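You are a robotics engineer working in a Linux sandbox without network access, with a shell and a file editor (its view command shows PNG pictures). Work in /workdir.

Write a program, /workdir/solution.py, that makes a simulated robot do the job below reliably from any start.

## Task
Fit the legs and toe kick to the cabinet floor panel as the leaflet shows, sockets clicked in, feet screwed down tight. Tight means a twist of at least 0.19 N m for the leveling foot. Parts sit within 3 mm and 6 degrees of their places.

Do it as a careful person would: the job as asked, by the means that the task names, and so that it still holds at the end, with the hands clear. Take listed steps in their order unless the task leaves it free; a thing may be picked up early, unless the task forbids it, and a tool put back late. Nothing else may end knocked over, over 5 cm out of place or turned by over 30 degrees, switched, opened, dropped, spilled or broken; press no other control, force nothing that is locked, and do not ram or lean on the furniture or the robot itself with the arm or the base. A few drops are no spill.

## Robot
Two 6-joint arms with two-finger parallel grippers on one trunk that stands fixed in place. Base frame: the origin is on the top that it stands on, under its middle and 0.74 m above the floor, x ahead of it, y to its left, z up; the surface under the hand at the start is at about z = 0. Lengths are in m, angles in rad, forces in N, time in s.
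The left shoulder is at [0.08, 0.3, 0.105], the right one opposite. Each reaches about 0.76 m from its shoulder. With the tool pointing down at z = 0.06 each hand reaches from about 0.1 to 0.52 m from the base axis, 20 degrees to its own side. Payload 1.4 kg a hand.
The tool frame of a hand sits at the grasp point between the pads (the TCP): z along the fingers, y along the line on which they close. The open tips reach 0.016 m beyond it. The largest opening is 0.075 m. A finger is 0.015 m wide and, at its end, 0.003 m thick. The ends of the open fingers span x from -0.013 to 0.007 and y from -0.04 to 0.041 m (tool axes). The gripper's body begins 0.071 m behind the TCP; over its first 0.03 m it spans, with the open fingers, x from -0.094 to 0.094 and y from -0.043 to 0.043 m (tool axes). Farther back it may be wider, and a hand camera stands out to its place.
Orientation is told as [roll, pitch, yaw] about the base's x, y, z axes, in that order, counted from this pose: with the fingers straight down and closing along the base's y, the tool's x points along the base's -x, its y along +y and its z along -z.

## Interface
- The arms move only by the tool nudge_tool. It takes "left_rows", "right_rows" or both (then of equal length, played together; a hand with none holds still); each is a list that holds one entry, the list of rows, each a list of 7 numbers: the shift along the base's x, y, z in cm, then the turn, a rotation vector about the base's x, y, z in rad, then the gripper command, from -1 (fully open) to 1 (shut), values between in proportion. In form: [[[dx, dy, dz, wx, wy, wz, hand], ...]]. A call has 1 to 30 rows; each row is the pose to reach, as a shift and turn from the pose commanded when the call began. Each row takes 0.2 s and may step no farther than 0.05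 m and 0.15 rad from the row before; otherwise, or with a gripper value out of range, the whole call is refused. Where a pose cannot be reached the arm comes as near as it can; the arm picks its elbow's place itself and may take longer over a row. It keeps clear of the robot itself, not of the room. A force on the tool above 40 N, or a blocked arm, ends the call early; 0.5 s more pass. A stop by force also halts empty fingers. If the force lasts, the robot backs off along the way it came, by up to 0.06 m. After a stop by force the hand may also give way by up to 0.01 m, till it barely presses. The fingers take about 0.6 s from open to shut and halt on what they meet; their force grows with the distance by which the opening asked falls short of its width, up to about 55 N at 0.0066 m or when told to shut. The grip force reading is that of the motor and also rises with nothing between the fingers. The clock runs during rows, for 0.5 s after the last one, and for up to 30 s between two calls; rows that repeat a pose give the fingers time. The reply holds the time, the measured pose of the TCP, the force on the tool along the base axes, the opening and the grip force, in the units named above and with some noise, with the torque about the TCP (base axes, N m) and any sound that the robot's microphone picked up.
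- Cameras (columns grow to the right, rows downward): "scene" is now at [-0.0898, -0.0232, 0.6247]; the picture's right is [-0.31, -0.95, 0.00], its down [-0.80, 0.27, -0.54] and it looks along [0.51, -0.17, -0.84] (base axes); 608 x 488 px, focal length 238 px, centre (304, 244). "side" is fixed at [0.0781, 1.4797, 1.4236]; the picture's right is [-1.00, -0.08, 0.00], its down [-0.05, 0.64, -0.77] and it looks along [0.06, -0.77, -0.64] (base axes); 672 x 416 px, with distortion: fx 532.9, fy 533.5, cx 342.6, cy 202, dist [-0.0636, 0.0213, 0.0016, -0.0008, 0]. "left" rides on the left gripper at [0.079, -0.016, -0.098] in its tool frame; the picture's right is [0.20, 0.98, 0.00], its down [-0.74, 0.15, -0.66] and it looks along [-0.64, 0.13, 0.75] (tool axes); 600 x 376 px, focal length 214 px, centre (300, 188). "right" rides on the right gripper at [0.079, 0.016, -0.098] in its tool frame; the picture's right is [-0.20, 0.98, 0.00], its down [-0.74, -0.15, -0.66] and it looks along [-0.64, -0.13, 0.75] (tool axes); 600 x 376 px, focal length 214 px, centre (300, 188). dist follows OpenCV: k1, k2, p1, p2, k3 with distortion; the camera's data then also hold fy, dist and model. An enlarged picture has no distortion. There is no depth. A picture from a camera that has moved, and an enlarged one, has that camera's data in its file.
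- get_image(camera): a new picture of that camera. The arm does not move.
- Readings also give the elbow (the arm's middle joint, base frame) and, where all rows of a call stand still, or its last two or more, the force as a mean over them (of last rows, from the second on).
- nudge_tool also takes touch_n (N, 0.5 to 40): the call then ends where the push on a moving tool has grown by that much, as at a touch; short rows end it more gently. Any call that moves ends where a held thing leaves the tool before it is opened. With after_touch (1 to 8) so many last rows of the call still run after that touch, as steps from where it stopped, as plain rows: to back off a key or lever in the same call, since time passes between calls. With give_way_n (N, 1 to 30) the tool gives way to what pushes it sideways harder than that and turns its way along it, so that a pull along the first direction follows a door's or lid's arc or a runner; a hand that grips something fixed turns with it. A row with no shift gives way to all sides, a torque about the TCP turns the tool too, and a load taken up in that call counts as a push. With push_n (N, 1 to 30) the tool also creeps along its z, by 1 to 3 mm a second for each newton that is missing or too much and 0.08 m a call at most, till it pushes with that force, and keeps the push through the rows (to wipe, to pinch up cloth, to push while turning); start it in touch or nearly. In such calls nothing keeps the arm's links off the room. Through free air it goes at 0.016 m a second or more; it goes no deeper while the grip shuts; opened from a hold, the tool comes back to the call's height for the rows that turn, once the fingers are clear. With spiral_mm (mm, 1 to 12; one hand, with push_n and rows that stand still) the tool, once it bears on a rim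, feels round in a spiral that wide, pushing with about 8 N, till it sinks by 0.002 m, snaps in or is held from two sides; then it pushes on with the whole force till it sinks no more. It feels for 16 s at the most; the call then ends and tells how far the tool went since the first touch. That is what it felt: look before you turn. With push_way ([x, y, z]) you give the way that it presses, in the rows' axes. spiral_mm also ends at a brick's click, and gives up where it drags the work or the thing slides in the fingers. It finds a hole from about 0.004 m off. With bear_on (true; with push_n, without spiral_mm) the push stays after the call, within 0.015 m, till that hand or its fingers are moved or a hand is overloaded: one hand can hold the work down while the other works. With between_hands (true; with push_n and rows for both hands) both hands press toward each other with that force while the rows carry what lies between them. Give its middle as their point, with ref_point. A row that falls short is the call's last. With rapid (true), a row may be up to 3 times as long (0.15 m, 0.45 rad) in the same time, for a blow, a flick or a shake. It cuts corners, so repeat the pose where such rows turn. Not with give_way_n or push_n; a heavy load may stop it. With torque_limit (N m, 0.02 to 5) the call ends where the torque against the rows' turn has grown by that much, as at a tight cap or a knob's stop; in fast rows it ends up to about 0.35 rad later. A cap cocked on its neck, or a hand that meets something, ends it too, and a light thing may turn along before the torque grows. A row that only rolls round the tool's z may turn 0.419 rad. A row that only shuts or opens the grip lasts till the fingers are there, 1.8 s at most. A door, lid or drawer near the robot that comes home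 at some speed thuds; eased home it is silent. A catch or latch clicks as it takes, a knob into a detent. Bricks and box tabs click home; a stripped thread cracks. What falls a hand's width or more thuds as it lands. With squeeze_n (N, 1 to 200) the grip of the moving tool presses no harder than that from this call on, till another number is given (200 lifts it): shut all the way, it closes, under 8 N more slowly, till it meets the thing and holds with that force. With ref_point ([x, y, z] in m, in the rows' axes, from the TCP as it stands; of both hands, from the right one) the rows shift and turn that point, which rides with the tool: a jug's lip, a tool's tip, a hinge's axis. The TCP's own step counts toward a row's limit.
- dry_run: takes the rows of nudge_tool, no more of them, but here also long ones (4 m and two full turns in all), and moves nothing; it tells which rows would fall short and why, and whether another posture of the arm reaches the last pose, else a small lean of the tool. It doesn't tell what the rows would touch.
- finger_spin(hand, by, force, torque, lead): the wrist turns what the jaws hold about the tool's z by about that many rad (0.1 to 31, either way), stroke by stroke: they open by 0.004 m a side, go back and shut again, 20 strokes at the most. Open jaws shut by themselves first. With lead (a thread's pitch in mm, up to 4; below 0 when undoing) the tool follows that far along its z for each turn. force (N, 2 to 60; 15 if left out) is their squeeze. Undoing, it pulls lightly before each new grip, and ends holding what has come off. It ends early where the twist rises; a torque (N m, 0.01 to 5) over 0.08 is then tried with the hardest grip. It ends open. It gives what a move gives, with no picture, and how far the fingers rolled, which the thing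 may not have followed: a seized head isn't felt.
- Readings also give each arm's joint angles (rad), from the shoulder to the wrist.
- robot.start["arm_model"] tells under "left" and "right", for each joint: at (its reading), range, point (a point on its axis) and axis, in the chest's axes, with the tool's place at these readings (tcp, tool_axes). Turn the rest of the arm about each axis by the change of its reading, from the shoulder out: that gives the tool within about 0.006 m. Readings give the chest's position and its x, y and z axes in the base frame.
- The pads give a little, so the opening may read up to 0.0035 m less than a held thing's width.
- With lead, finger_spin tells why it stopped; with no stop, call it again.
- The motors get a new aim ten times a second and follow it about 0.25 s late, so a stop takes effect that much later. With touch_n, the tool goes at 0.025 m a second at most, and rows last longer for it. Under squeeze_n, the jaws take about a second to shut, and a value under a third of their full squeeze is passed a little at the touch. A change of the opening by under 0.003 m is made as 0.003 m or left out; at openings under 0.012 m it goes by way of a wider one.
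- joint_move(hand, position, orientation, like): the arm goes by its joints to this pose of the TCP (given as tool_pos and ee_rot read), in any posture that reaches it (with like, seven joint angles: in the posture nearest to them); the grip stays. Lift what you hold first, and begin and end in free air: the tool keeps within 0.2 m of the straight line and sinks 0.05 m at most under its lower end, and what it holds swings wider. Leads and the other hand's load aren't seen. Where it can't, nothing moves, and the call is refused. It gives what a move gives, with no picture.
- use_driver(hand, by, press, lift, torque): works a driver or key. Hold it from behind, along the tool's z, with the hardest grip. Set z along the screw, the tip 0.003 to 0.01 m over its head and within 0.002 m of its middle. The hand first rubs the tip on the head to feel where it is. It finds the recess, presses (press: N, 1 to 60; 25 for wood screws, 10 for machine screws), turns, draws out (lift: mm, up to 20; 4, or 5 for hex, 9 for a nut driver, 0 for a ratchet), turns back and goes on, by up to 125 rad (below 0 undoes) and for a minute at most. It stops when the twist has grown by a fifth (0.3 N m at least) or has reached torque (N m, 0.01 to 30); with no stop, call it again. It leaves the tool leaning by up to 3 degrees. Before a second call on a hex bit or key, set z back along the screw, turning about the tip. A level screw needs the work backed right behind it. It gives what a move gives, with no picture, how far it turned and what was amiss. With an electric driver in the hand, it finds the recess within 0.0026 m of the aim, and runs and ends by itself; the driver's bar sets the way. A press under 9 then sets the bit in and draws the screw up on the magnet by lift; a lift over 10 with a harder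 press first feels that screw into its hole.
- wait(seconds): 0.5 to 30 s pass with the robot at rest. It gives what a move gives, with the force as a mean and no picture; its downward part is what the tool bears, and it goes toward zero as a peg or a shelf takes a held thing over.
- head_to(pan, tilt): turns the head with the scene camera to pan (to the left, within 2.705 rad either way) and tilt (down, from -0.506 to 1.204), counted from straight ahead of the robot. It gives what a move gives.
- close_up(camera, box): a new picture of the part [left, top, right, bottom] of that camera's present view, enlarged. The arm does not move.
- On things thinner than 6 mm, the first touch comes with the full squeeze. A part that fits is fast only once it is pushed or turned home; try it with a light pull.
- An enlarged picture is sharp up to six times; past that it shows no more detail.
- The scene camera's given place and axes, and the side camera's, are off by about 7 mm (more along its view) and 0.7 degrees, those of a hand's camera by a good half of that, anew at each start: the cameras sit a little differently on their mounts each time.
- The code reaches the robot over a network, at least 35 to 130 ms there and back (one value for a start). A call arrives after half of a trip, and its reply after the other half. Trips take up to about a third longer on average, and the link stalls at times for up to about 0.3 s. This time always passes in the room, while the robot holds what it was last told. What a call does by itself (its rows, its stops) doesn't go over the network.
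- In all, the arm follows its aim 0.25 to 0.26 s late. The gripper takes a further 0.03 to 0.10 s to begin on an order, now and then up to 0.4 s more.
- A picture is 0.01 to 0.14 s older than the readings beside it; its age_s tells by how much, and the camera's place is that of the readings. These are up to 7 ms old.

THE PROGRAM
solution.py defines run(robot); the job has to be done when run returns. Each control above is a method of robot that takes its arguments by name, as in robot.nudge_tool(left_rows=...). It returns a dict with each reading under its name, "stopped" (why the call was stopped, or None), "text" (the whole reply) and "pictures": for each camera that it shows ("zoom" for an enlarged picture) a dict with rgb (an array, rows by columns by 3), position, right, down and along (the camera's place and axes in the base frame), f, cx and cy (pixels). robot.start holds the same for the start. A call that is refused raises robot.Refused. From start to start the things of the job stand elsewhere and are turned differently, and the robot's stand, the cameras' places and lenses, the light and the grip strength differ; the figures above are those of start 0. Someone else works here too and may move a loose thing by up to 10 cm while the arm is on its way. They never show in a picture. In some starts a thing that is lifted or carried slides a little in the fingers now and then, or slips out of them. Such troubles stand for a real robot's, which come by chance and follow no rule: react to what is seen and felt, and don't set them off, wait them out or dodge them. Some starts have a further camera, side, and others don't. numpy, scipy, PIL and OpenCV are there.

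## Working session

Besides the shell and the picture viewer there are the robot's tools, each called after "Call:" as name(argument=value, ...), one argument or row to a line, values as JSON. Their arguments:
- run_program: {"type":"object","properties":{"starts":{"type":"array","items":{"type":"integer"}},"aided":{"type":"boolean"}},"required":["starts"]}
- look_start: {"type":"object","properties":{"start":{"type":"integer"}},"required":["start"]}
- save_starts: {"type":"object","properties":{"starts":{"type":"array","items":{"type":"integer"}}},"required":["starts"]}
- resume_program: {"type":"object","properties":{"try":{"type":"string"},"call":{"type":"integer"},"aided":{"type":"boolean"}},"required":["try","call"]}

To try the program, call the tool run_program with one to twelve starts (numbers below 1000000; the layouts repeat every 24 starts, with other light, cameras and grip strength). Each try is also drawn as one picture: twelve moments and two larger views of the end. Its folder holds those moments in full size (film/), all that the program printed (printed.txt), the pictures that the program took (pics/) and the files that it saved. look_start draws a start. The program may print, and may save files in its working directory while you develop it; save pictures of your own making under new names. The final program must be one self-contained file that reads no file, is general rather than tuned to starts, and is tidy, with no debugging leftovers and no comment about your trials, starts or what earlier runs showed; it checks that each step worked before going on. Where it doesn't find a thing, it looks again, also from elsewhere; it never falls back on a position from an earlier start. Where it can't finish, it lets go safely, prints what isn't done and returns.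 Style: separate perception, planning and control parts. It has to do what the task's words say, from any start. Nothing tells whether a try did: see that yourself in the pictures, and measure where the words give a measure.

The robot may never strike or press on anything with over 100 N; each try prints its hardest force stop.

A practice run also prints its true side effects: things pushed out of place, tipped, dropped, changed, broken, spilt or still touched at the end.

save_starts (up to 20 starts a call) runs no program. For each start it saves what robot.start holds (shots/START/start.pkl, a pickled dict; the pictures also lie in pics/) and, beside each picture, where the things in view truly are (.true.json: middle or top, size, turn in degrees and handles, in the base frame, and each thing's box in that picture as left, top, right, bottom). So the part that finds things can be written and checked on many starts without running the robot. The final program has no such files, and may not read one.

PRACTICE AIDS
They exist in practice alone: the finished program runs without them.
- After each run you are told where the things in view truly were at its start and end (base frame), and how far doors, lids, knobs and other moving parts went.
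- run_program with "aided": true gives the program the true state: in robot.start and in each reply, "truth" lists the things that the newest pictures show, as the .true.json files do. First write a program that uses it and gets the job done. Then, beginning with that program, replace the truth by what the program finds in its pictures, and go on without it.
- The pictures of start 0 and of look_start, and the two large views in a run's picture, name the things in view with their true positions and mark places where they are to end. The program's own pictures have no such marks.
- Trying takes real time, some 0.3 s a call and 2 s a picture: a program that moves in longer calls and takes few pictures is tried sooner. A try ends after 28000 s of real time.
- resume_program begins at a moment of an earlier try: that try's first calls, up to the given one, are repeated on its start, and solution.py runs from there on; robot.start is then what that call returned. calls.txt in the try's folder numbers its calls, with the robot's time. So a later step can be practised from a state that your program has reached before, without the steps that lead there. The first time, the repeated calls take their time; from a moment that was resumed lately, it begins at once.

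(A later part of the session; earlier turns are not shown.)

```bash
cd /workdir; cat src/80_job.py
```

```text
# ======================================================================================
# The job
# ======================================================================================

FAILED_RECKONING = (ArithmeticError, LookupError, TypeError, ValueError, cv2.error)


class Seat:
    """Where a part belongs: on the panel at this offset, or at this offset from the part in another seat.

    It slides in by the depth, of which the lead-in is tried without feeling.
    """

    def __init__(self, kind, offset, depth, under=None, lead_in=7 * MM, clicks=False):
        self.kind, self.offset, self.depth, self.under, self.lead_in = kind, offset, depth, under, lead_in
        self.clicks, self.part, self.unchecked_by, self.done = clicks, None, None, False
        self.guided = X if kind is BOARD else X + Y

    @property
    def on_panel(self):
        return self.offset if self.under is None else self.under.part.pose.value @ self.offset

    def miss(self, thing):
        """By what step a part on the panel is off this place, and the turn with which it comes nearest to it."""
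        turns = spin(np.arange(0, 2 * np.pi - 1e-6, self.kind.period))
        return min(zip(difference(thing.pose.value, self.on_panel @ turns), turns), key=lambda pair: abs(pair[0][5]))

    def holds(self, off):
        """Whether a part that is off its place by this step counts as fitted.  The board's weight tips it outward."""
        if self.kind is BOARD:
            return np.all(abs(off) < np.r_[np.array([4, 1.4, 6]) * MM, np.array([2, 6, 1.5]) * DEG])
        turned_away = self.kind is CLIP and abs(off[5]) > 3.5 * DEG
        return self.clicks or length(off[:3]) < 2.5 * MM and length(off[3:5]) < 4 * DEG and not turned_away


def leaflet_seats():
    """The seats in the leaflet's order."""
    thread_top = POST_SHOULDER + THREAD_LENGTH
    sockets = [Seat(SOCKET, shift(*hole, PANEL_TOP - SOCKET_SPIGOT), SOCKET_SPIGOT, lead_in=2.5 * MM, clicks=True)
               for hole in HOLES]
    clips = [Seat(CLIP, shift(*hole, FLANGE_TOP), BARREL, lead_in=2.5 * MM) for hole in HOLES[:2]]
    posts = [Seat(POST, shift(z=SOCKET_FLANGE_TOP), BARREL, socket) for socket in sockets]
    board = Seat(BOARD, shift(HOLES[0][0] + CLIP_SLOT, 0, FLANGE_TOP + CLIP_FLOOR), CLIP_HEIGHT - CLIP_FLOOR)
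    feet = [Seat(FOOT, shift(z=thread_top), POST_HEIGHT - thread_top, post) for post in posts]
    return sockets + clips + posts + [board] + feet


class Job:
    def __init__(self, robot):
        self.robot, self.scene, self.seats = robot, Scene(robot.start), leaflet_seats()
        self.arms = {hand: Arm(robot, self.scene, hand) for hand in HANDS}
        self.carry, self.unsearched = None, np.ones(len(CELLS))
        for hand in HANDS:
            view = View(self.scene, hand, robot.start["pictures"][hand])
            view.calibrate_mount()
            view.balance_colours()
        self.picture = view.picture

    # ---- finding things

    def observe(self, arm, subject=None):
        """Takes a wide picture, refits what is known and looks for the rest.  Returns what was seen."""
        scene, view = self.scene, arm.look()
        seen = view.track_all(subject)
        for thing in seen:
            if thing is scene.panel and 2 <= thing.misses < 5:
                thing.loosen(9 * thing.leeway())
                arm.model.doubt(0.3)
            elif thing.misses >= 2 and not thing.fitted and not thing.held:
                note("FORGET", thing.kind.name, thing.frame[:3, 3])  #DEV
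                thing.forget()
        seat = next((seat for seat in self.seats if seat.part is None), None)
        if seat and not self.carry:
            view.find_in_seat(seat.kind, seat.on_panel)
        if scene.missing():
            self.unsearched[view.find_missing()] *= 0.2
        return seen

    def go_to_viewpoint(self, options):
        """Takes a hand to the best of these viewpoints that it can get to, and returns its arm."""
        for _, hand, posture in sorted(options, key=lambda option: -option[0])[:6]:
            arm = self.arms[hand]
            self.scene.viewpoints[hand] = self.scene.viewpoints[hand][-5:] + [posture]
            with contextlib.suppress(Setback):
                if not self.scene.board.held:
                    self.make_way(arm)
                arm.travel(posture, extra=[(UNSEEN, pose())], opening=None if arm.load else MAX_OPENING)
                return arm
            arm.get_clear()
        raise Setback("no hand gets to a viewpoint")

    def look_over(self, wanted):
        """Observes with the hand that can see the most of the cells that it is wanted for."""
        options = [viewpoints_on_cells(self.scene, hand, self.picture, cells) for hand, cells in wanted.items()]
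        return self.observe(self.go_to_viewpoint(itertools.chain(*options)))

    def look_at_end(self, arm, board):
        """Refits the board from where the hand is, and then by its nearer end.  Returns whether that was seen."""
        seen = self.observe(arm, board)
        marks = [shown for thing, shown in seen.items() if thing.kind in (PANEL, POST)]
        if False in marks and True not in marks:
            arm.model.doubt(0.5)
            seen = self.observe(arm, board)
        if not board.known or board.held and not (seen[board] or arm.look().track(board, leeway=2.5)):
            return False
        ends = apply(board.frame @ spin(ENDS), BOARD_END.corners)
        nearer = ends[length(ends[:, 0] - arm.model.camera().frame[:3, 3]).argmin()]
        view = arm.look(zoom_on=nearer)
        view.track_all(board)
        return view.find_end(board)

    def look_at_ends(self, board):
        """Only its ends tell where the board is along its length.  Returns whether it was seen."""
        board.loosen_lengthwise(4 * MM)
        seen = []
        for end in board.frame @ spin(np.tile(ENDS, 2)):
            options = [option for hand in HANDS for option in viewpoints_on_end(self.scene, hand, self.picture, end)]
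            if options and board.known and sum(seen) < 2:
                seen.append(self.look_at_end(self.go_to_viewpoint(options), board))
        return board.known and any(seen)

    def survey(self, enough, tries):
        """Looks over the table from ever new viewpoints till enough() is known."""
        reach = {hand: length(CELLS[:, :2] - self.scene.arms[hand].chain.base) for hand in HANDS}
        shared = np.all([distance < 0.55 for distance in reach.values()], axis=0)
        ahead = np.clip(0.3 + CELLS[:, 0] / 0.15, 0.1, 1) * np.clip((0.75 - abs(CELLS[:, 1])) / 0.3, 0, 1)
        self.unsearched[:] = 1.0
        for _ in range(tries):
            if enough():
                return
            wanted = ahead * (1.0 + shared) * self.unsearched * self.scene.likely_cells()
            while self.scene.glimpses:
                thing, frame = self.scene.glimpses.popitem()
                wanted += 8.0 * (not thing.known) * (abs(thing.shape.distance(apply(inverse(frame), CELLS))) < 0.05)
            self.look_over({hand: wanted * (reach[hand] < 0.6) for hand in HANDS})
            note_scene(self.scene)  #DEV

    def calibrate(self):
        """Finds the panel and has each hand look at it from several sides, which tells the errors of both arms."""
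        panel, untaught = self.scene.panel, self.scene.estimate.save()
        self.survey(lambda: panel.known, 12)
        seen = []
        for hand in 3 * HANDS:
            if panel.known:
                on_panel = PANEL.shape.distance(apply(inverse(panel.frame), CELLS)) < 0.02
                seen.append(self.look_over({hand: 1.0 * on_panel}).get(panel))
        note("calibrated", seen)  #DEV
        self.scene.calibrated = seen.count(True) >= 4 and seen.count(False) <= 1
        if not self.scene.calibrated:
            panel.forget()
            self.scene.estimate.restore(untaught)
            raise Setback("the panel can't be found")

    def take_stock(self):
        """Finds everything before a hand goes low, since what isn't known can't be kept clear of."""
        self.survey(lambda: not self.scene.missing(), 14)
        if self.scene.missing():
            raise Setback(f"the {self.scene.missing()[0].kind.name} can't be found")

    def inspect(self, arm, thing, closely=True):
        """Looks at a part that the hand is about to take.  For a board on it, the panel is the better guide."""
        if thing.kind is BOARD and thing.parent is self.scene.panel:
            self.observe(arm)
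            return
        seen = self.observe(arm, thing).get(thing, False)
        if thing.known and (closely or seen is False):
            view = arm.look(zoom_on=apply(thing.frame, thing.kind.shape.corners))
            seen = view.track(thing) or seen
            if seen and thing.kind in (SOCKET, CLIP):
                view.find_spin(thing)
        if seen is False and not thing.fitted:
            thing.forget()
            raise Setback(f"the {thing.kind.name} is not where it was")

    def look_at_load(self, arm):
        """Refits the held part, which may have slid in the fingers, and what lies below it."""
        thing = arm.load
        thing.loosen(0.12 ** 2 * thing.leeway())
        if thing.kind is BOARD:
            thing.loosen(variances(1.5 * MM, 0, 2 * MM, 0, 1.5 * DEG, 0))
        aside = thing.kind is BOARD and self.look_at_end(self.other(arm), thing)
        note("   aside", aside, 1e3 * thing.pose.value[:3, 3], 1e3 * (inverse(self.scene.panel.frame) @ thing.frame @ shift(z=0.038))[:3, 3] - (98.8, 0, 63), true_board()) if thing.kind is BOARD else 0  #DEV
        wide = self.observe(arm, thing)
        corners = apply(thing.frame, thing.shape.corners)
        view = arm.look(zoom_on=np.vstack([corners, corners - 0.03 * Z]))
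        if (view.track_all(thing)[thing] or aside or wide[thing]) is False and not view.track(thing, leeway=2.5):
            raise Setback(f"the {thing.kind.name} doesn't sit in the fingers as it did")
        if not thing.spin_known:
            view.find_spin(thing)
        if not thing.spin_known:
            raise Setback(f"the picture doesn't tell how the {thing.kind.name} is turned")
        if wide.get(self.scene.panel) is False:
            raise Setback("the panel is not where it was")

    # ---- carrying

    def park(self, arm):
        side = np.sign(arm.chain.base[1])
        posture = arm.model.postures(tool_over(arm.model, side * 50 * DEG, 0.2, 0.2, 20 * DEG))
        if length(arm.model.angles - posture) > 0.1:
            arm.travel(posture, extra=[(UNSEEN, pose())])

    def other(self, arm):
        return next(other for other in self.arms.values() if other is not arm)

    def make_way(self, arm):
        self.park(self.other(arm))

    def stand_by(self, arm):
        """The hand that holds the board sees it edge-on, so this one goes to where it sees it from the side."""
        ends = self.scene.board.frame @ spin(ENDS)
        with contextlib.suppress(Setback):
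            self.go_to_viewpoint(option for end in ends
                                 for option in viewpoints_on_end(self.scene, arm.hand, self.picture, end))

    def vetted(self, kind, planner, *arguments):
        """Plans anew till the robot agrees that it can get to the plan's poses."""
        for _ in range(25):
            plan = planner(self.scene, *arguments)
            if plan is None:
                break
            arm = self.arms[plan.hand]
            if all(arm.can_reach(tool, kind.rise, push) for tool, push in zip(plan.tools, plan.pushes)):
                return plan
        raise DeadEnd(f"no hand can do this with the {kind.name}")

    def grasp(self, carry):
        arm, thing, kind = self.arms[carry.hand], carry.thing, carry.thing.kind
        if kind is BOARD and not self.look_at_ends(thing):
            thing.forget()
            raise Setback(f"the {kind.name} is not where it was")
        self.make_way(arm)
        arm.travel(arm.postures(raised(thing.frame @ carry.grip, kind.rise)), opening=jaw_opening(kind))
        self.inspect(arm, thing)
        if kind is CLIP and not thing.spin_known:
            raise Setback(f"the picture doesn't tell how the {kind.name} is turned")
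        carry = self.vetted(kind, plan_carry, carry.hand, thing, carry.goal, carry.final)
        hover = raised(thing.frame @ carry.grip, kind.rise)
        if length(difference(hover, arm.model.frame) * np.repeat([1, 0.05], 3)) > 0.012:
            arm.travel(arm.postures(hover))
        arm.descend(raised(thing.frame @ carry.grip, 0.5 * kind.rise), 0.5 * kind.rise)
        self.inspect(arm, thing, closely=False)
        for _ in range(3):
            miss = arm.descend(thing.frame @ carry.grip, 0.5 * kind.rise)
            note("pick miss", 1e3 * miss, 1e3 * arm.trail)  #DEV
            if length(miss[:2]) < 2 * MM and abs(miss[2]) < 2.2 * MM or miss[2] > 0.01:
                break
        if length(miss[:3]) > 5 * MM:
            raise Setback(f"the fingers don't get round the {kind.name}")
        arm.set_grip(1.0)
        note("gripped", arm.model.opening, kind.width)  #DEV
        if not arm.holds(kind):
            thing.loosen(thing.leeway())
            raise Setback(f"the fingers missed the {kind.name}")
        if thing.in_stand:
            self.scene.empty_stands.append((STANDS[kind], thing.frame))
        thing.put(arm.model, centred(inverse(arm.model.frame) @ thing.frame, kind), np.zeros((6, 6)))
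        thing.loosen(0.35 ** 2 * thing.leeway() + variances([0.4 * MM] * 3, [0.8 * DEG] * 3))
        arm.load, self.carry, thing.dropped_at, self.scene.drags = thing, carry, None, 0
        return arm

    def bring_over(self, arm, goal):
        """Brings the held part over the pose that goal() gives.  Returns the turn with which it is to go there."""
        thing = arm.load
        self.make_way(arm)
        if not thing.spin_known:
            self.look_at_load(arm)
        carry = self.vetted(thing.kind, plan_carry, arm.hand, thing, goal())
        turn = inverse(goal()) @ carry.goal
        arm.travel(arm.postures(raised(carry.goal, thing.kind.rise) @ carry.grip))
        if thing.kind is BOARD:
            self.stand_by(self.other(arm))
        self.look_at_load(arm)
        return turn

    def let_go(self, arm, parent, frame, spread):
        thing = arm.load
        arm.load = self.carry = None
        thing.put(parent, frame, spread)
        arm.set_grip(grip_command(jaw_opening(thing.kind)))
        arm.rise(thing.kind.rise + 3 * MM)

    def set_down(self, arm, stop):
        thing = arm.load
        turn = self.bring_over(arm, lambda: stop)
        depth = STAND_DEPTH if thing.kind is BOARD else 0.0
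        for _ in range(3 if depth else 1):
            arm.descend(raised(stop @ turn, depth + 8 * MM) @ inverse(thing.pose.value))
        arm.descend(raised(stop @ turn, -3 * MM) @ inverse(thing.pose.value), depth + 0.02, free=False)
        if depth and thing.frame[2, 3] - stop[2, 3] > depth / 2:
            raise Setback(f"the {thing.kind.name} doesn't go into its stands")
        self.let_go(arm, None, standing(thing.frame, stop[2, 3]), lying(1.5 * MM, 2 * DEG))

    def drag(self, plan):
        arm, clip = self.arms[plan.hand], plan.thing
        self.make_way(arm)
        arm.set_grip(grip_command(plan.OPENING))
        arm.travel(arm.postures(raised(plan.tools[0], CLIP.rise)))
        self.inspect(arm, clip)
        tool = pose(plan.tools[0][:3, :3], (clip.frame @ plan.grip)[:3, 3])
        arm.descend(raised(tool, 0.02))
        arm.descend(tool)
        arm.move(shift(*1.25 * plan.run) @ tool, pace=0.005)
        slid = shift(*plan.run) @ clip.frame
        clip.put(None, standing(slid, self.scene.floor(slid[:3, 3] * (1, 1, 0), CLIP)), lying(6 * MM, 2 * DEG))
        clip.spin_known = False
        self.scene.drags += 1
        arm.move(shift(*plan.run) @ tool)
        arm.rise(CLIP.rise)
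        self.inspect(arm, clip)

    # ---- assembling

    def fetch(self, seat):
        """Gets a part for the seat into a hand that can bring it there."""
        scene = self.scene
        for _ in range(6):
            if self.carry and self.carry.final:
                return
            if self.carry:
                self.set_down(self.arms[self.carry.hand], self.carry.goal)
            self.survey(lambda: scene.panel.known and scene.loose(seat.kind), 14)
            if not (scene.panel.known and scene.loose(seat.kind)):
                raise Setback(f"the {seat.kind.name if scene.panel.known else 'panel'} can't be found")
            goal = scene.panel.frame @ seat.on_panel
            in_the_way = [thing for thing in scene.loose(seat.kind) if length(thing.frame[:2, 3] - goal[:2, 3]) < 0.045]
            try:
                carry = self.vetted(seat.kind, plan_fitting, in_the_way or scene.loose(seat.kind), goal)
            except DeadEnd:
                for thing in scene.loose(seat.kind):
                    thing.forget()
                raise
            if isinstance(carry, Drag):
                note("DRAG", carry.hand, carry.thing.frame[:3, 3], carry.run, carry.cost, rotvec(carry.tools[0][:3, :3] @ TOOL_DOWN) / DEG)  #DEV
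                self.drag(carry)
                continue
            note("CARRY", carry.hand, seat.kind.name, carry.thing.frame[:3, 3], carry.goal[:3, 3], carry.final, carry.cost, rotvec(carry.grip[:3, :3] @ TOOL_DOWN) / DEG)  #DEV
            self.grasp(carry).rise(seat.kind.rise + 3 * MM)
        raise Setback(f"the {seat.kind.name} gets no nearer to its place")

    def fit(self, seat):
        panel = self.scene.panel
        self.fetch(seat)
        arm = self.arms[self.carry.hand]
        self.survey(lambda: panel.known, 14)
        turn = self.bring_over(arm, lambda: panel.frame @ seat.on_panel)
        Joint(arm, seat, turn, lambda: self.look_at_load(arm)).make()
        self.leave_in(seat, arm, turn)

    def stands_in_clips(self, seat):
        board = self.scene.board
        on_panel = seat.kind is BOARD and board.known and board.parent is self.scene.panel
        return on_panel and seat.holds(seat.miss(board)[0] * (1, 0, 1, 1, 1, 1))

    def shift_along(self, seat):
        """Moves a board that stands in its clips along them, by as much as it was seen to be off."""
        board = self.scene.board
        _, turn = seat.miss(board)
        note("SHIFT")  #DEV
        arm = self.grasp(self.vetted(BOARD, plan_fitting, [board], self.scene.panel.frame @ seat.on_panel))
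        Joint(arm, seat, turn).line_up()
        self.leave_in(seat, arm, turn)

    def leave_in(self, seat, arm, turn):
        thing, panel = arm.load, self.scene.panel
        place, thing.fitted, seat.part, seat.unchecked_by = seat.on_panel @ turn, True, thing, arm
        if thing.kind is BOARD:
            tipped = nudged(place, np.r_[-1 * MM * Z, 3 * DEG * Y])
            self.let_go(arm, panel, tipped, variances(0.7 * MM, 0, 0.7 * MM, 0.2 * DEG, 1.5 * DEG, 0.2 * DEG))
        else:
            self.let_go(arm, panel, place, variances([0.5 * MM] * 3, [0.5 * DEG] * 2, 2 * DEG))

    def check(self, seat):
        """Looks whether a part that was let go sits in its place."""
        arm, thing = seat.unchecked_by, seat.part
        if thing.kind is not BOARD:
            self.inspect(arm, thing, closely=thing.kind is CLIP)
        seen = thing.kind is not BOARD or self.look_at_ends(thing)
        off, _ = seat.miss(thing)
        note("FITTED", thing.kind.name, 1e3 * off, true_board() if thing.kind is BOARD else "")  #DEV
        seat.unchecked_by = None
        if not (seen and seat.holds(off)):
            thing.fitted, seat.part = False, None
            raise Setback(f"the {thing.kind.name} doesn't sit in its place")

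    def screw_down(self, seat):
        foot = seat.part
        foot.pose.value = shift(*foot.pose.value[:3, 3])
        strokes = self.vetted(FOOT, plan_strokes, foot)
        arm = self.arms[strokes.hand]
        thread = Thread(arm, foot, strokes)
        self.make_way(arm)
        arm.travel(arm.postures(raised(thread.tools(0.0), 0.02)), opening=thread.GAP)
        self.inspect(arm, foot, closely=False)
        arm.move(thread.tools(0.0))
        thread.tighten()
        arm.rise(0.022)

    def recover(self, put_down):
        """After a setback: gets each hand clear, and looks for a part that it no longer holds."""
        dropped = []
        for arm in self.arms.values():
            if arm.load and not arm.holds(arm.load.kind):
                note("LOST", arm.load.kind.name, arm.model.opening)  #DEV
                dropped.append(arm.load)
                arm.load.dropped_at = arm.model.frame[:2, 3]
                arm.load.forget()
                arm.load = self.carry = None
            if not arm.load and arm.grip > 0.9:
                arm.set_grip(grip_command(arm.model.opening + 0.02))
            arm.trail = USUAL_TRAIL
            arm.get_clear()
            if arm.load and put_down:
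                self.carry = self.vetted(arm.load.kind, plan_putting_down, arm.hand, arm.load)
        self.survey(lambda: all(self.scene.blank(thing.kind) is None for thing in dropped), 6)

    def persist(self, step, attempts=10):
        """Tries a step till it works, ever more ready to try it another way.  Returns whether it did."""
        stuck = False
        for attempt in range(attempts):
            try:
                if attempt:
                    self.recover(put_down=stuck or attempt % 3 == 0)
                self.scene.whim = 0.5 * attempt
                checkpoint(self)  #DEV
                step()
                return True
            except (Setback, self.robot.Refused, *FAILED_RECKONING) as setback:
                note("SETBACK", setback, "" if isinstance(setback, Setback) else __import__("traceback").format_exc())  #DEV
                print(f"Setback: {str(setback)[:90]}")
                stuck = isinstance(setback, DeadEnd) and not stuck
        return False

    def complete(self, seat):
        if seat.part is None and self.stands_in_clips(seat):
            self.shift_along(seat)
        if seat.part is None:
            self.fit(seat)
        if seat.unchecked_by:
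            self.check(seat)
        if seat.kind is FOOT:
            self.screw_down(seat)
        seat.done = True

    def assemble(self):
        if not self.persist(self.calibrate, 4):
            return
        self.persist(self.take_stock, 4)
        for seat in self.seats:
            if not self.persist(lambda: self.complete(seat)):
                return

    def withdraw(self):
        """Puts down what a hand still holds, and takes both hands away."""
        self.recover(put_down=True)
        if self.carry and not self.carry.final:
            self.set_down(self.arms[self.carry.hand], self.carry.goal)
        for arm in self.arms.values():
            self.park(arm)


def centred(frame, kind):
    """The pose in the tool's frame that a part takes when the closing pads square and centre it."""
    if kind is BOARD:
        normal = frame[:3, 0] * np.sign(frame[1, 0])
        turn = np.cross(normal, Y)
    else:
        turn = np.cross(frame[:3, 2], frame[:3, 2] * (1, 0, 1))
    held_at = apply(frame, kind.grip_height * Z)[0] * (1, 0, 1)
    return pose(rot(turn) @ frame[:3, :3], held_at) @ shift(z=-kind.grip_height)


def run(robot):
    robot = Logged(robot)  #DEV
    job = Job(robot)
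    job.assemble()
    job.persist(job.withdraw, 4)
    undone = [seat.kind.name for seat in job.seats if not seat.done]
    print("Not fitted: " + ", ".join(undone) if undone else "All parts are fitted and the feet are tight.")
```

```bash
cd /workdir; cat src/20_parts.py; cat src/70_control.py
```

```text
# ======================================================================================
# The parts, the fixtures and the gripper.  A part's origin is the middle of its underside.
# ======================================================================================

PANEL_TOP = 0.018
HOLES = [(0.055, 0.135), (0.055, -0.135), (-0.075, 0.135), (-0.075, -0.135)]  # kick side first
SOCKET_SPIGOT, SOCKET_FLANGE_TOP, SOCKET_HEIGHT = 0.010, 0.014, 0.038
BARREL = SOCKET_HEIGHT - SOCKET_FLANGE_TOP
FLANGE_TOP = PANEL_TOP + SOCKET_FLANGE_TOP - SOCKET_SPIGOT  # of a fitted socket, over the table
CLIP_SLOT, CLIP_FLOOR, CLIP_HEIGHT = 0.0438, 0.003, 0.030
POST_SPIGOT, POST_SHOULDER, POST_HEIGHT = 0.025, 0.082, 0.106
FOOT_HUB, FOOT_HEIGHT = 0.028, 0.040
THREAD_LENGTH, THREAD_PITCH = 0.009, 0.003
BOARD_LENGTH, BOARD_THICKNESS, BOARD_HEIGHT = 0.380, 0.012, 0.076
FIXTURE_FLOOR, STAND_DEPTH = 0.004, 0.020
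BOARD_PLAY = 15 * DEG  # how far the board can tip in its stands
SHEET_RISE = np.array([0.149, 0.0, 0.262])
FINGER_TIP = 0.019
PAD = np.array([-0.003, 0.0, 0.006])


def turned_shape(steps, rims, extra_edges=(), extra_solids=()):
    """A stack of cylinders (radius, low, high) with visible rims (radius, height)."""
    cylinders = [Cylinder(*step) for step in steps]
    edges = [circle_edge(radius, z, int(12 + 1200 * radius)) for radius, z in rims]
    return Shape(cylinders + list(extra_solids), edges + list(extra_edges), cylinders)


def socket_shapes():
    steps = [(0.0165, 0, SOCKET_SPIGOT), (0.027, SOCKET_SPIGOT, SOCKET_FLANGE_TOP),
             (0.020, SOCKET_FLANGE_TOP, SOCKET_HEIGHT)]
    rims = [(0.0163, 0), (0.027, 0.0098), (0.027, 0.0138), (0.0201, 0.0138), (0.0201, SOCKET_HEIGHT)]
    bore = loop_edge(ring(0.0143, SOCKET_HEIGHT, 6), 2.5 * MM)
    return turned_shape(steps, rims, [bore]), turned_shape(steps, rims)


def clip_shapes():
    steps, rims = [(0.0245, 0, 0.022)], [(0.0245, 0), (0.0245, 0.022), (0.0206, 0.022)]
    near, far, wall, half = 0.0335, 0.053, 0.003, 0.016
    solids = [Box(0.02, near, -0.008, 0.008, 0, 0.022), Box(near, far, -half, half, 0, CLIP_FLOOR),
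              Box(near, near + wall, -half, half, 0, 0.029), Box(far - wall, far, -half, half, 0, 0.029)]
    edges = [line_edge((x, -half, z), (x, half, z), 3 * MM)
             for x, z in [(near, CLIP_HEIGHT), (far, CLIP_HEIGHT), (far, 0), (far - wall, CLIP_FLOOR)]]
    for side in (-1, 1):
        edges += [line_edge((x, side * half, CLIP_FLOOR), (x, side * half, 0.026))
                  for x in (near, near + wall, far - wall, far)]
        edges += [line_edge((near, side * half, 0), (far, side * half, 0)),
                  line_edge((0.025, side * 0.008, 0.022), (near, side * 0.008, 0.022))]
    return turned_shape(steps, rims, edges, solids), turned_shape(steps, rims)


def post_shapes():
    steps = [(0.018, POST_SPIGOT, POST_SHOULDER - MM), (0.0057, POST_SHOULDER, POST_HEIGHT - MM)]
    rims = [(0.018, 0.0252), (0.018, POST_SHOULDER - MM), (0.017, POST_SHOULDER), (0.0049, POST_HEIGHT)]
    corners = ring(0.0139, 0.0, 6)
    spigot = [loop_edge(corners, 2.5 * MM)] + [line_edge(c, c + 0.02 * Z, 3 * MM) for c in corners]
    whole = turned_shape(steps, rims, spigot, [Cylinder(0.0119, 0, POST_SPIGOT)])
    return whole, turned_shape(steps, rims)


def foot_shapes():
    shape = turned_shape([(0.018, 0, FOOT_HUB), (0.027, FOOT_HUB, FOOT_HEIGHT - 1.5 * MM)],
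                         [(0.0178, 0), (0.027, FOOT_HUB), (0.0261, FOOT_HEIGHT)])
    return shape, shape


def board_shapes():
    inset = 0.22 * MM  # its eased edges make it look a little smaller than it is
    half_thickness, half_length = BOARD_THICKNESS / 2 - inset, BOARD_LENGTH / 2 - inset
    box = Box(-half_thickness, half_thickness, -half_length, half_length, inset, BOARD_HEIGHT - inset)
    shape = Shape([box], [box.edges()])
    return shape, shape


def panel_shapes():
    box = Box(-0.12, 0.12, -0.19, 0.19, 0, PANEL_TOP)
    label = loop_edge(rectangle(0.0992, 0.119, -0.1, 0.1, PANEL_TOP))
    holes = [circle_edge(0.0173, PANEL_TOP, 36, hole) for hole in HOLES]
    return Shape([box], [loop_edge(box.corners[4:]), label] + holes), Shape([box], [label])


def leaflet_shapes():
    """The leaflet's stand; its origin is the middle of the sheet's lower edge and it leans toward +x."""
    sheet = 0.002 * Z + np.outer([-0.21, 0.21, 0.21, -0.21], Y) + np.outer([0, 0, 1, 1], SHEET_RISE)
    shape = Shape([Solid(np.vstack([sheet, rectangle(0.002, 0.19, -0.21, 0.21, 0)]))], [loop_edge(sheet, 6 * MM)])
    return shape, shape


class Kind:
    """What is known of a sort of part.

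    The probe is the share of its shape that looks the same however the part is turned; the period is the turn
    after which all of it does.  It is gripped across this width and at this height; rise is how far the hand
    keeps above it, or it above its seat, to be clear.  It is pushed home with one of the forces after the other.
    """

    def __init__(self, name, shapes, count, period, width=None, grip_height=None, rise=0.045, forces=(12, 20)):
        self.name, self.count, self.period = name, count, period
        self.shape, self.probe = shapes
        self.width, self.grip_height, self.rise, self.forces = width, grip_height, rise, forces


SOCKET = Kind("leg socket", socket_shapes(), 4, np.pi / 3, 0.040, 0.032, forces=(28, 33, 37))
CLIP = Kind("kick board clip", clip_shapes(), 2, 2 * np.pi, 0.049, 0.017)
POST = Kind("leg post", post_shapes(), 4, np.pi / 3, 0.036, 0.066, rise=0.065)
FOOT = Kind("leveling foot", foot_shapes(), 4, 10 * DEG, 0.054, 0.034, rise=0.038, forces=(7, 12))
BOARD = Kind("toe kick board", board_shapes(), 1, np.pi, BOARD_THICKNESS, 0.055, forces=(8, 12))
PANEL = Kind("floor panel", panel_shapes(), 1, 2 * np.pi)
LEAFLET = Kind("leaflet", leaflet_shapes(), 1, 2 * np.pi)
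KINDS = (PANEL, BOARD, LEAFLET, SOCKET, CLIP, POST, FOOT)

STANDS = {POST: Shape([Cylinder(0.044, -FIXTURE_FLOOR, 0.016)]),
          BOARD: Shape([Box(-0.027, 0.027, y - 0.03, y + 0.03, -FIXTURE_FLOOR, STAND_DEPTH) for y in (-0.12, 0.12)])}
MAST = Shape([Cylinder(0.055, 0, 0.1), Cylinder(0.04, 0.1, 0.6)])
ARM_BASE = Shape([Cylinder(0.055, -0.1, 0.15), Box(-0.044, 0.044, -0.107, 0.107, -0.1, 0.03)])
TABLE = Shape([Box(-1, 1, -1, 1, -0.1, 0)])
SURROUNDINGS = Shape([Box(-1, 1, -1, -0.74, 0, 1), Box(-1, 1, 0.74, 1, 0, 1), Box(-1, -0.2, -1, 1, 0, 1)])
UNSEEN = Shape([Box(-1, 1, -1, 1, -1, 0.12)])

ENDS = np.array([0, np.pi])
BOARD_END = Box(-BOARD_THICKNESS / 2, BOARD_THICKNESS / 2, BOARD_LENGTH / 2 - 0.04, BOARD_LENGTH / 2, 0, BOARD_HEIGHT)

FINGER_TINT = np.array([1.1, 1.0, 0.88])  # their grey in the workshop's warm light
FINGER_SECTIONS = [(FINGER_TIP, -0.004, 0.003), (-0.008, -0.029, 0.007), (-0.033, -0.05, 0.017),
                   (-0.05, -0.071, 0.024), (-0.071, -0.089, 0.024)]  # height, back edge, thickness
FINGER_OUTLINE = np.array([(-28.6, 0.7, -9.4), (-5.7, -0.1, 15.1), (5.0, 1.9, 18.8), (5.1, 7.6, -12.3),
                           (5.5, 22.1, -47.6)]) * MM


def finger_shape(side):
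    """The finger on the tool's +y or -y side, with the origin on its pad."""
    cuts = [rectangle(back, 0.006, 0, side * thickness, z) for z, back, thickness in FINGER_SECTIONS]
    return Shape([Solid(np.vstack(pair)) for pair in zip(cuts, cuts[1:])])


def finger_edges(opening, eye):
    """The outlines of both fingers as the hand's camera sees them, in the tool's axes about the eye."""
    edges = []
    for side in (-1, 1):
        outline = FINGER_OUTLINE * (1, side, 1) + side * opening / 2 * Y - eye
        outline = outline if side * outline[0, 1] > 4 * MM else outline[2:]
        edges += [line_edge(a, b, 2 * MM) for a, b in zip(outline, outline[1:])]
    return Shape([], edges)


def finger_patches(opening):
    """Points in the tool's frame on the faces of both fingers that the hand's camera sees."""
    heights = np.linspace(-0.02, -0.045, 8)
    front = [(0.0055, 0.003 - share * (0.3 * z + 0.004), z) for z in heights for share in (0, 0.5, 1)]
    inner = [(x, 0, z) for z in heights for x in (0, -0.007, -0.014)]
    return np.vstack([np.multiply(front + inner, (1, side, 1)) + side * opening / 2 * Y for side in (-1, 1)])


def hand_spheres(opening):
    """Centres in the tool's frame and radii of spheres that fill the fingers, the gripper's body and the camera."""
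    finger = [(0.016, 0.0025, (-0.003, 0.004)), (0.006, 0.003, (-0.011, 0.003)),
              (-0.004, 0.004, (-0.02, -0.009, 0.002)), (-0.017, 0.006, (-0.029, -0.015, 0.0)),
              (-0.033, 0.0095, (-0.04, -0.022, -0.004)), (-0.052, 0.013, (-0.056, -0.034, -0.007)),
              (-0.065, 0.011, (-0.08,))]
    camera = [(0.083, -0.105), (0.055, -0.125), (0.02, -0.135)]
    spheres = [(x, side * (opening / 2 + 0.9 * r), z, r) for z, r, xs in finger for x in xs for side in (-1, 1)]
    spheres += [(x, y, -0.087, 0.023) for x in (-0.073, -0.044, -0.015) for y in (-0.027, 0, 0.027)]
    spheres += [(-0.044, 0, z, 0.036) for z in (-0.12, -0.15, -0.18)]
    spheres += [(x, y, z, 0.021) for x, z in camera for y in (-0.014, 0.014)]
    return np.array(spheres)


FINGERS = {side: finger_shape(side) for side in (-1, 1)}
PALM = Shape([Box(-0.094, 0.007, -0.05, 0.05, -0.11, -0.062)])


# ======================================================================================
# Control: one arm
# ======================================================================================

USUAL_TRAIL = np.r_[3 * MM * Z, 0, 0, 0]
TRAIL_STEP = np.repeat([8 * MM, 1.5 * DEG], 3)


class Arm:
    """Moves one arm.  Its joints are springs with friction: they trail their aims, and push as far as these lead."""

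    STIFFNESS = np.array([80, 80, 80, 10, 10, 10])
    SHAKE = np.outer([1, 0, -0.8, 0, 0.6, 0, -0.4, 0], [0.010, 0, 0, 0, 0.018, 0.016])

    def __init__(self, robot, scene, hand):
        self.robot, self.scene, self.hand, self.model = robot, scene, hand, scene.arms[hand]
        self.chain, self.aim = self.model.chain, self.model.angles
        self.grip, self.load, self.heard, self.adrift = -1.0, None, "", False
        self.trail, self.twist = USUAL_TRAIL, 0.0

    def take(self, reply):
        rotation = Rotation.from_euler("xyz", reply[self.hand + "_ee_rot"]).as_matrix() @ TOOL_DOWN
        self.model.read(self.chain.backward(pose(rotation, reply[self.hand + "_tool_pos"])))
        self.model.opening, self.twist = reply[self.hand + "_width"], reply[self.hand + "_ft_torque"][2]
        self.heard += " ".join(line for line in reply["text"].splitlines() if line.startswith("heard"))
        self.reply = reply  #DEV

    def rows(self, aims):
        steps = difference(self.chain.forward(aims), self.chain.forward(self.aim)) * np.repeat([100, 1], 3)
        return {self.hand + "_rows": [np.c_[steps, np.full(len(steps), self.grip)].tolist()]}

    def can_reach(self, tool, rise, force):
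        """Asks the robot, where the hand gets near its body, whether it will come down to this pose and push there."""
        postures = self.model.postures(raised(tool, np.array([0, -0.02, rise])))
        postures = np.vstack([postures, self.pushing(tool, 1.1 * force)]) if force else postures
        space = Space(self.scene, self.hand, MAX_OPENING, alone=True)
        for posture in postures[space.own_gap(*arm_spheres(self.model, postures, space.on_tool)) < 0.025]:
            if "no clear posture" in self.robot.dry_run(**self.rows(np.linspace(self.aim, posture, 9)[1:]))["text"]:
                self.scene.refusals[self.hand].append(postures[0])
                note("REFUSED", self.hand, tool[:3, 3], postures[0])  #DEV
                return False
        return True

    def send(self, aims, grip=None):
        """Plays a row for each aim, and more where the step to it is too long."""
        aims, self.grip = self.spaced(aims, 0.045, at_least=1), self.grip if grip is None else grip
        for batch in np.array_split(aims, 1 + (len(aims) - 1) // 30):
            reply = self.robot.nudge_tool(**self.rows(batch))
            self.take(reply)
            note_move(self, None)  #DEV
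            short = re.search(r"out of reach.*?\(row (\d+): (.*?);", reply["text"])
            if reply["stopped"]:
                self.aim, self.adrift = self.model.angles, True
                raise Stopped(reply["stopped"])
            if short:
                self.aim, self.adrift = np.vstack([self.aim, batch])[int(short[1]) - 1:][:2].mean(axis=0), True
                self.scene.refusals[self.hand].append(self.model.angles)
                raise Stopped(short[2])
            self.aim = batch[-1]

    def anchor(self):
        """Rows count from the pose last commanded.  After a stop that is unknown, so this commands one outright."""
        angles, tool = self.model.angles, self.chain.forward(self.model.angles)
        orientation = Rotation.from_matrix(tool[:3, :3] @ TOOL_DOWN).as_euler("xyz")
        with contextlib.suppress(self.robot.Refused):
            self.take(self.robot.joint_move(hand=self.hand, position=tool[:3, 3].tolist(),
                                            orientation=orientation.tolist(), like=np.insert(angles, 2, 0.0).tolist()))
            self.aim, self.adrift = angles, False
            note_move(self, "ANCHOR")  #DEV

    def spaced(self, aims, pace, at_least=0):
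        """Aims along straight moves of the joints through these, with the tool going at most so far in a row."""
        fine = np.vstack([self.aim] + [np.linspace(a, b, 9)[1:] for a, b in zip([self.aim, *aims], aims)])
        tools = self.chain.forward(fine)
        steps = difference(tools[1:], tools[:-1])
        rows = np.maximum(length(steps[:, :3]) / pace, length(steps[:, 3:]) / 0.135).reshape(-1, 8) + 1e-9
        if at_least:
            rows *= np.ceil(rows.sum(axis=1, keepdims=True)) / rows.sum(axis=1, keepdims=True)
        rows = np.r_[0, np.cumsum(rows)]
        marks = np.linspace(0, rows[-1], 1 + max(1, int(np.ceil(rows[-1] - 1e-6))))[1:]
        return np.transpose([np.interp(marks, rows, joint) for joint in fine.T])

    def postures(self, tools):
        postures = self.model.postures(tools)
        if not np.isfinite(postures).all() or self.chain.slack(postures).min() < -0.1:
            raise Setback("out of reach")
        return postures

    def travel(self, goal, extra=(), opening=None):
        """Goes round the obstacles to a posture."""
        space = Space(self.scene, self.hand, max(self.model.opening, opening or 0), self.load, extra=extra, slide=SLIDE)
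        for via in space.path(goal, self.scene.random):
            self.send(self.spaced([via], 0.035), None if opening is None else grip_command(opening))
        if self.adrift:
            self.anchor()

    def move(self, tool, pace=0.015):
        """Moves the tool straight to a pose."""
        start = self.model.frame
        step = difference(tool, start)
        shares = np.linspace(0, 1, 2 + int(length(step[:3]) / 0.015 + length(step[3:]) / 0.2))[1:]
        self.send(self.spaced(self.postures(nudged(start, np.outer(shares, step))), pace))

    def rise(self, height):
        self.move(raised(self.model.frame, height))

    def get_clear(self):
        """Rises, as far as the arm can, till the hand and its load are off everything."""
        heights = np.arange(0, 0.081, 0.008)
        postures = self.model.postures(raised(self.model.frame, heights))
        gaps = Space(self.scene, self.hand, self.model.opening, self.load, alone=True).clearances(postures).min(axis=1)
        reachable = np.minimum.accumulate(self.chain.slack(postures)) > 0
        best = np.argmax(np.minimum(gaps, 0.012) * reachable + reachable + (gaps < 0.012) * 0.01 * heights)
        if best:
            self.rise(heights[best] + 2 * MM)

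    def descend(self, tool, height=0.02, free=True):
        """Comes straight down on a pose from so high above it, and returns by how much it missed.

        A fading shake at the top frees the joints that hardly turn on the way down.  If the way is free, how far
        the tool trails is learnt for the next time.
        """
        aimed = nudged(tool, -self.trail)
        way = self.postures(raised(aimed, np.linspace(height, 0, 2 + int(height / 0.008))))
        below = (aimed[2, 3] + height - self.model.frame[2, 3]) > 0.008
        lift = [self.postures(raised(self.model.frame, 0.008))] if below else []
        self.send(np.vstack([*lift, way[0], way[0] + self.SHAKE, way[1:]]))
        miss = difference(self.model.frame, tool)
        learnt = free * np.clip(np.repeat([0.7, 0.5], 3) * miss, -TRAIL_STEP, TRAIL_STEP)
        self.trail = np.clip(self.trail + learnt, -2 * TRAIL_STEP, 2 * TRAIL_STEP)
        return miss

    def lower(self, tool):
        """Carries a downward stroke on to a pose."""
        heights = np.linspace(self.model.frame[2, 3] - tool[2, 3], 0, 5)[1:]
        self.send(self.postures(raised(nudged(tool, -self.trail), heights)))

    def pushing(self, tools, force, sideways=np.zeros(3)):
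        """Aims at which the tool, held at these poses, pushes down with this force and so much sideways."""
        postures = self.postures(tools)
        tool, axes, joints = self.chain.frames(postures)
        levers = np.cross(axes, apply(tool, [self.load.pose.value[:3, 3] if self.load else PAD]) - joints)
        push = sideways - np.multiply.outer(force, Z)
        return postures + (levers @ push[..., None])[..., 0] / self.STIFFNESS

    def holds(self, kind):
        return -5 * MM < self.model.opening - kind.width < 2.5 * MM

    def set_grip(self, command):
        self.send(np.array([self.aim] * 2), command)

    def look(self, zoom_on=None):
        """A picture from this hand's camera; enlarged, if points in the room are given to zoom on."""
        if zoom_on is None:
            return View(self.scene, self.hand, self.robot.get_image(camera=self.hand)["pictures"][self.hand])
        whole = self.robot.start["pictures"][self.hand]
        size = np.array(whole["rgb"].shape[1::-1])
        points = apply(inverse(self.model.frame @ self.model.mount.value), zoom_on)
        pixels = points[:, :2] / points[:, 2:] * whole["f"] + (whole["cx"], whole["cy"])
        half = size / 2 * np.clip(((np.ptp(pixels, axis=0) + 20) / size).max(), 0.3, 1.0)
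        middle = np.clip((pixels.min(axis=0) + pixels.max(axis=0)) / 2, half, size - half)
        box = np.r_[middle - half, middle + half].astype(int).tolist()
        return View(self.scene, self.hand, self.robot.close_up(camera=self.hand, box=box)["pictures"]["zoom"])


def grip_command(opening):
    return float(np.clip(1 - 2 * opening / MAX_OPENING, -1, 1))
```

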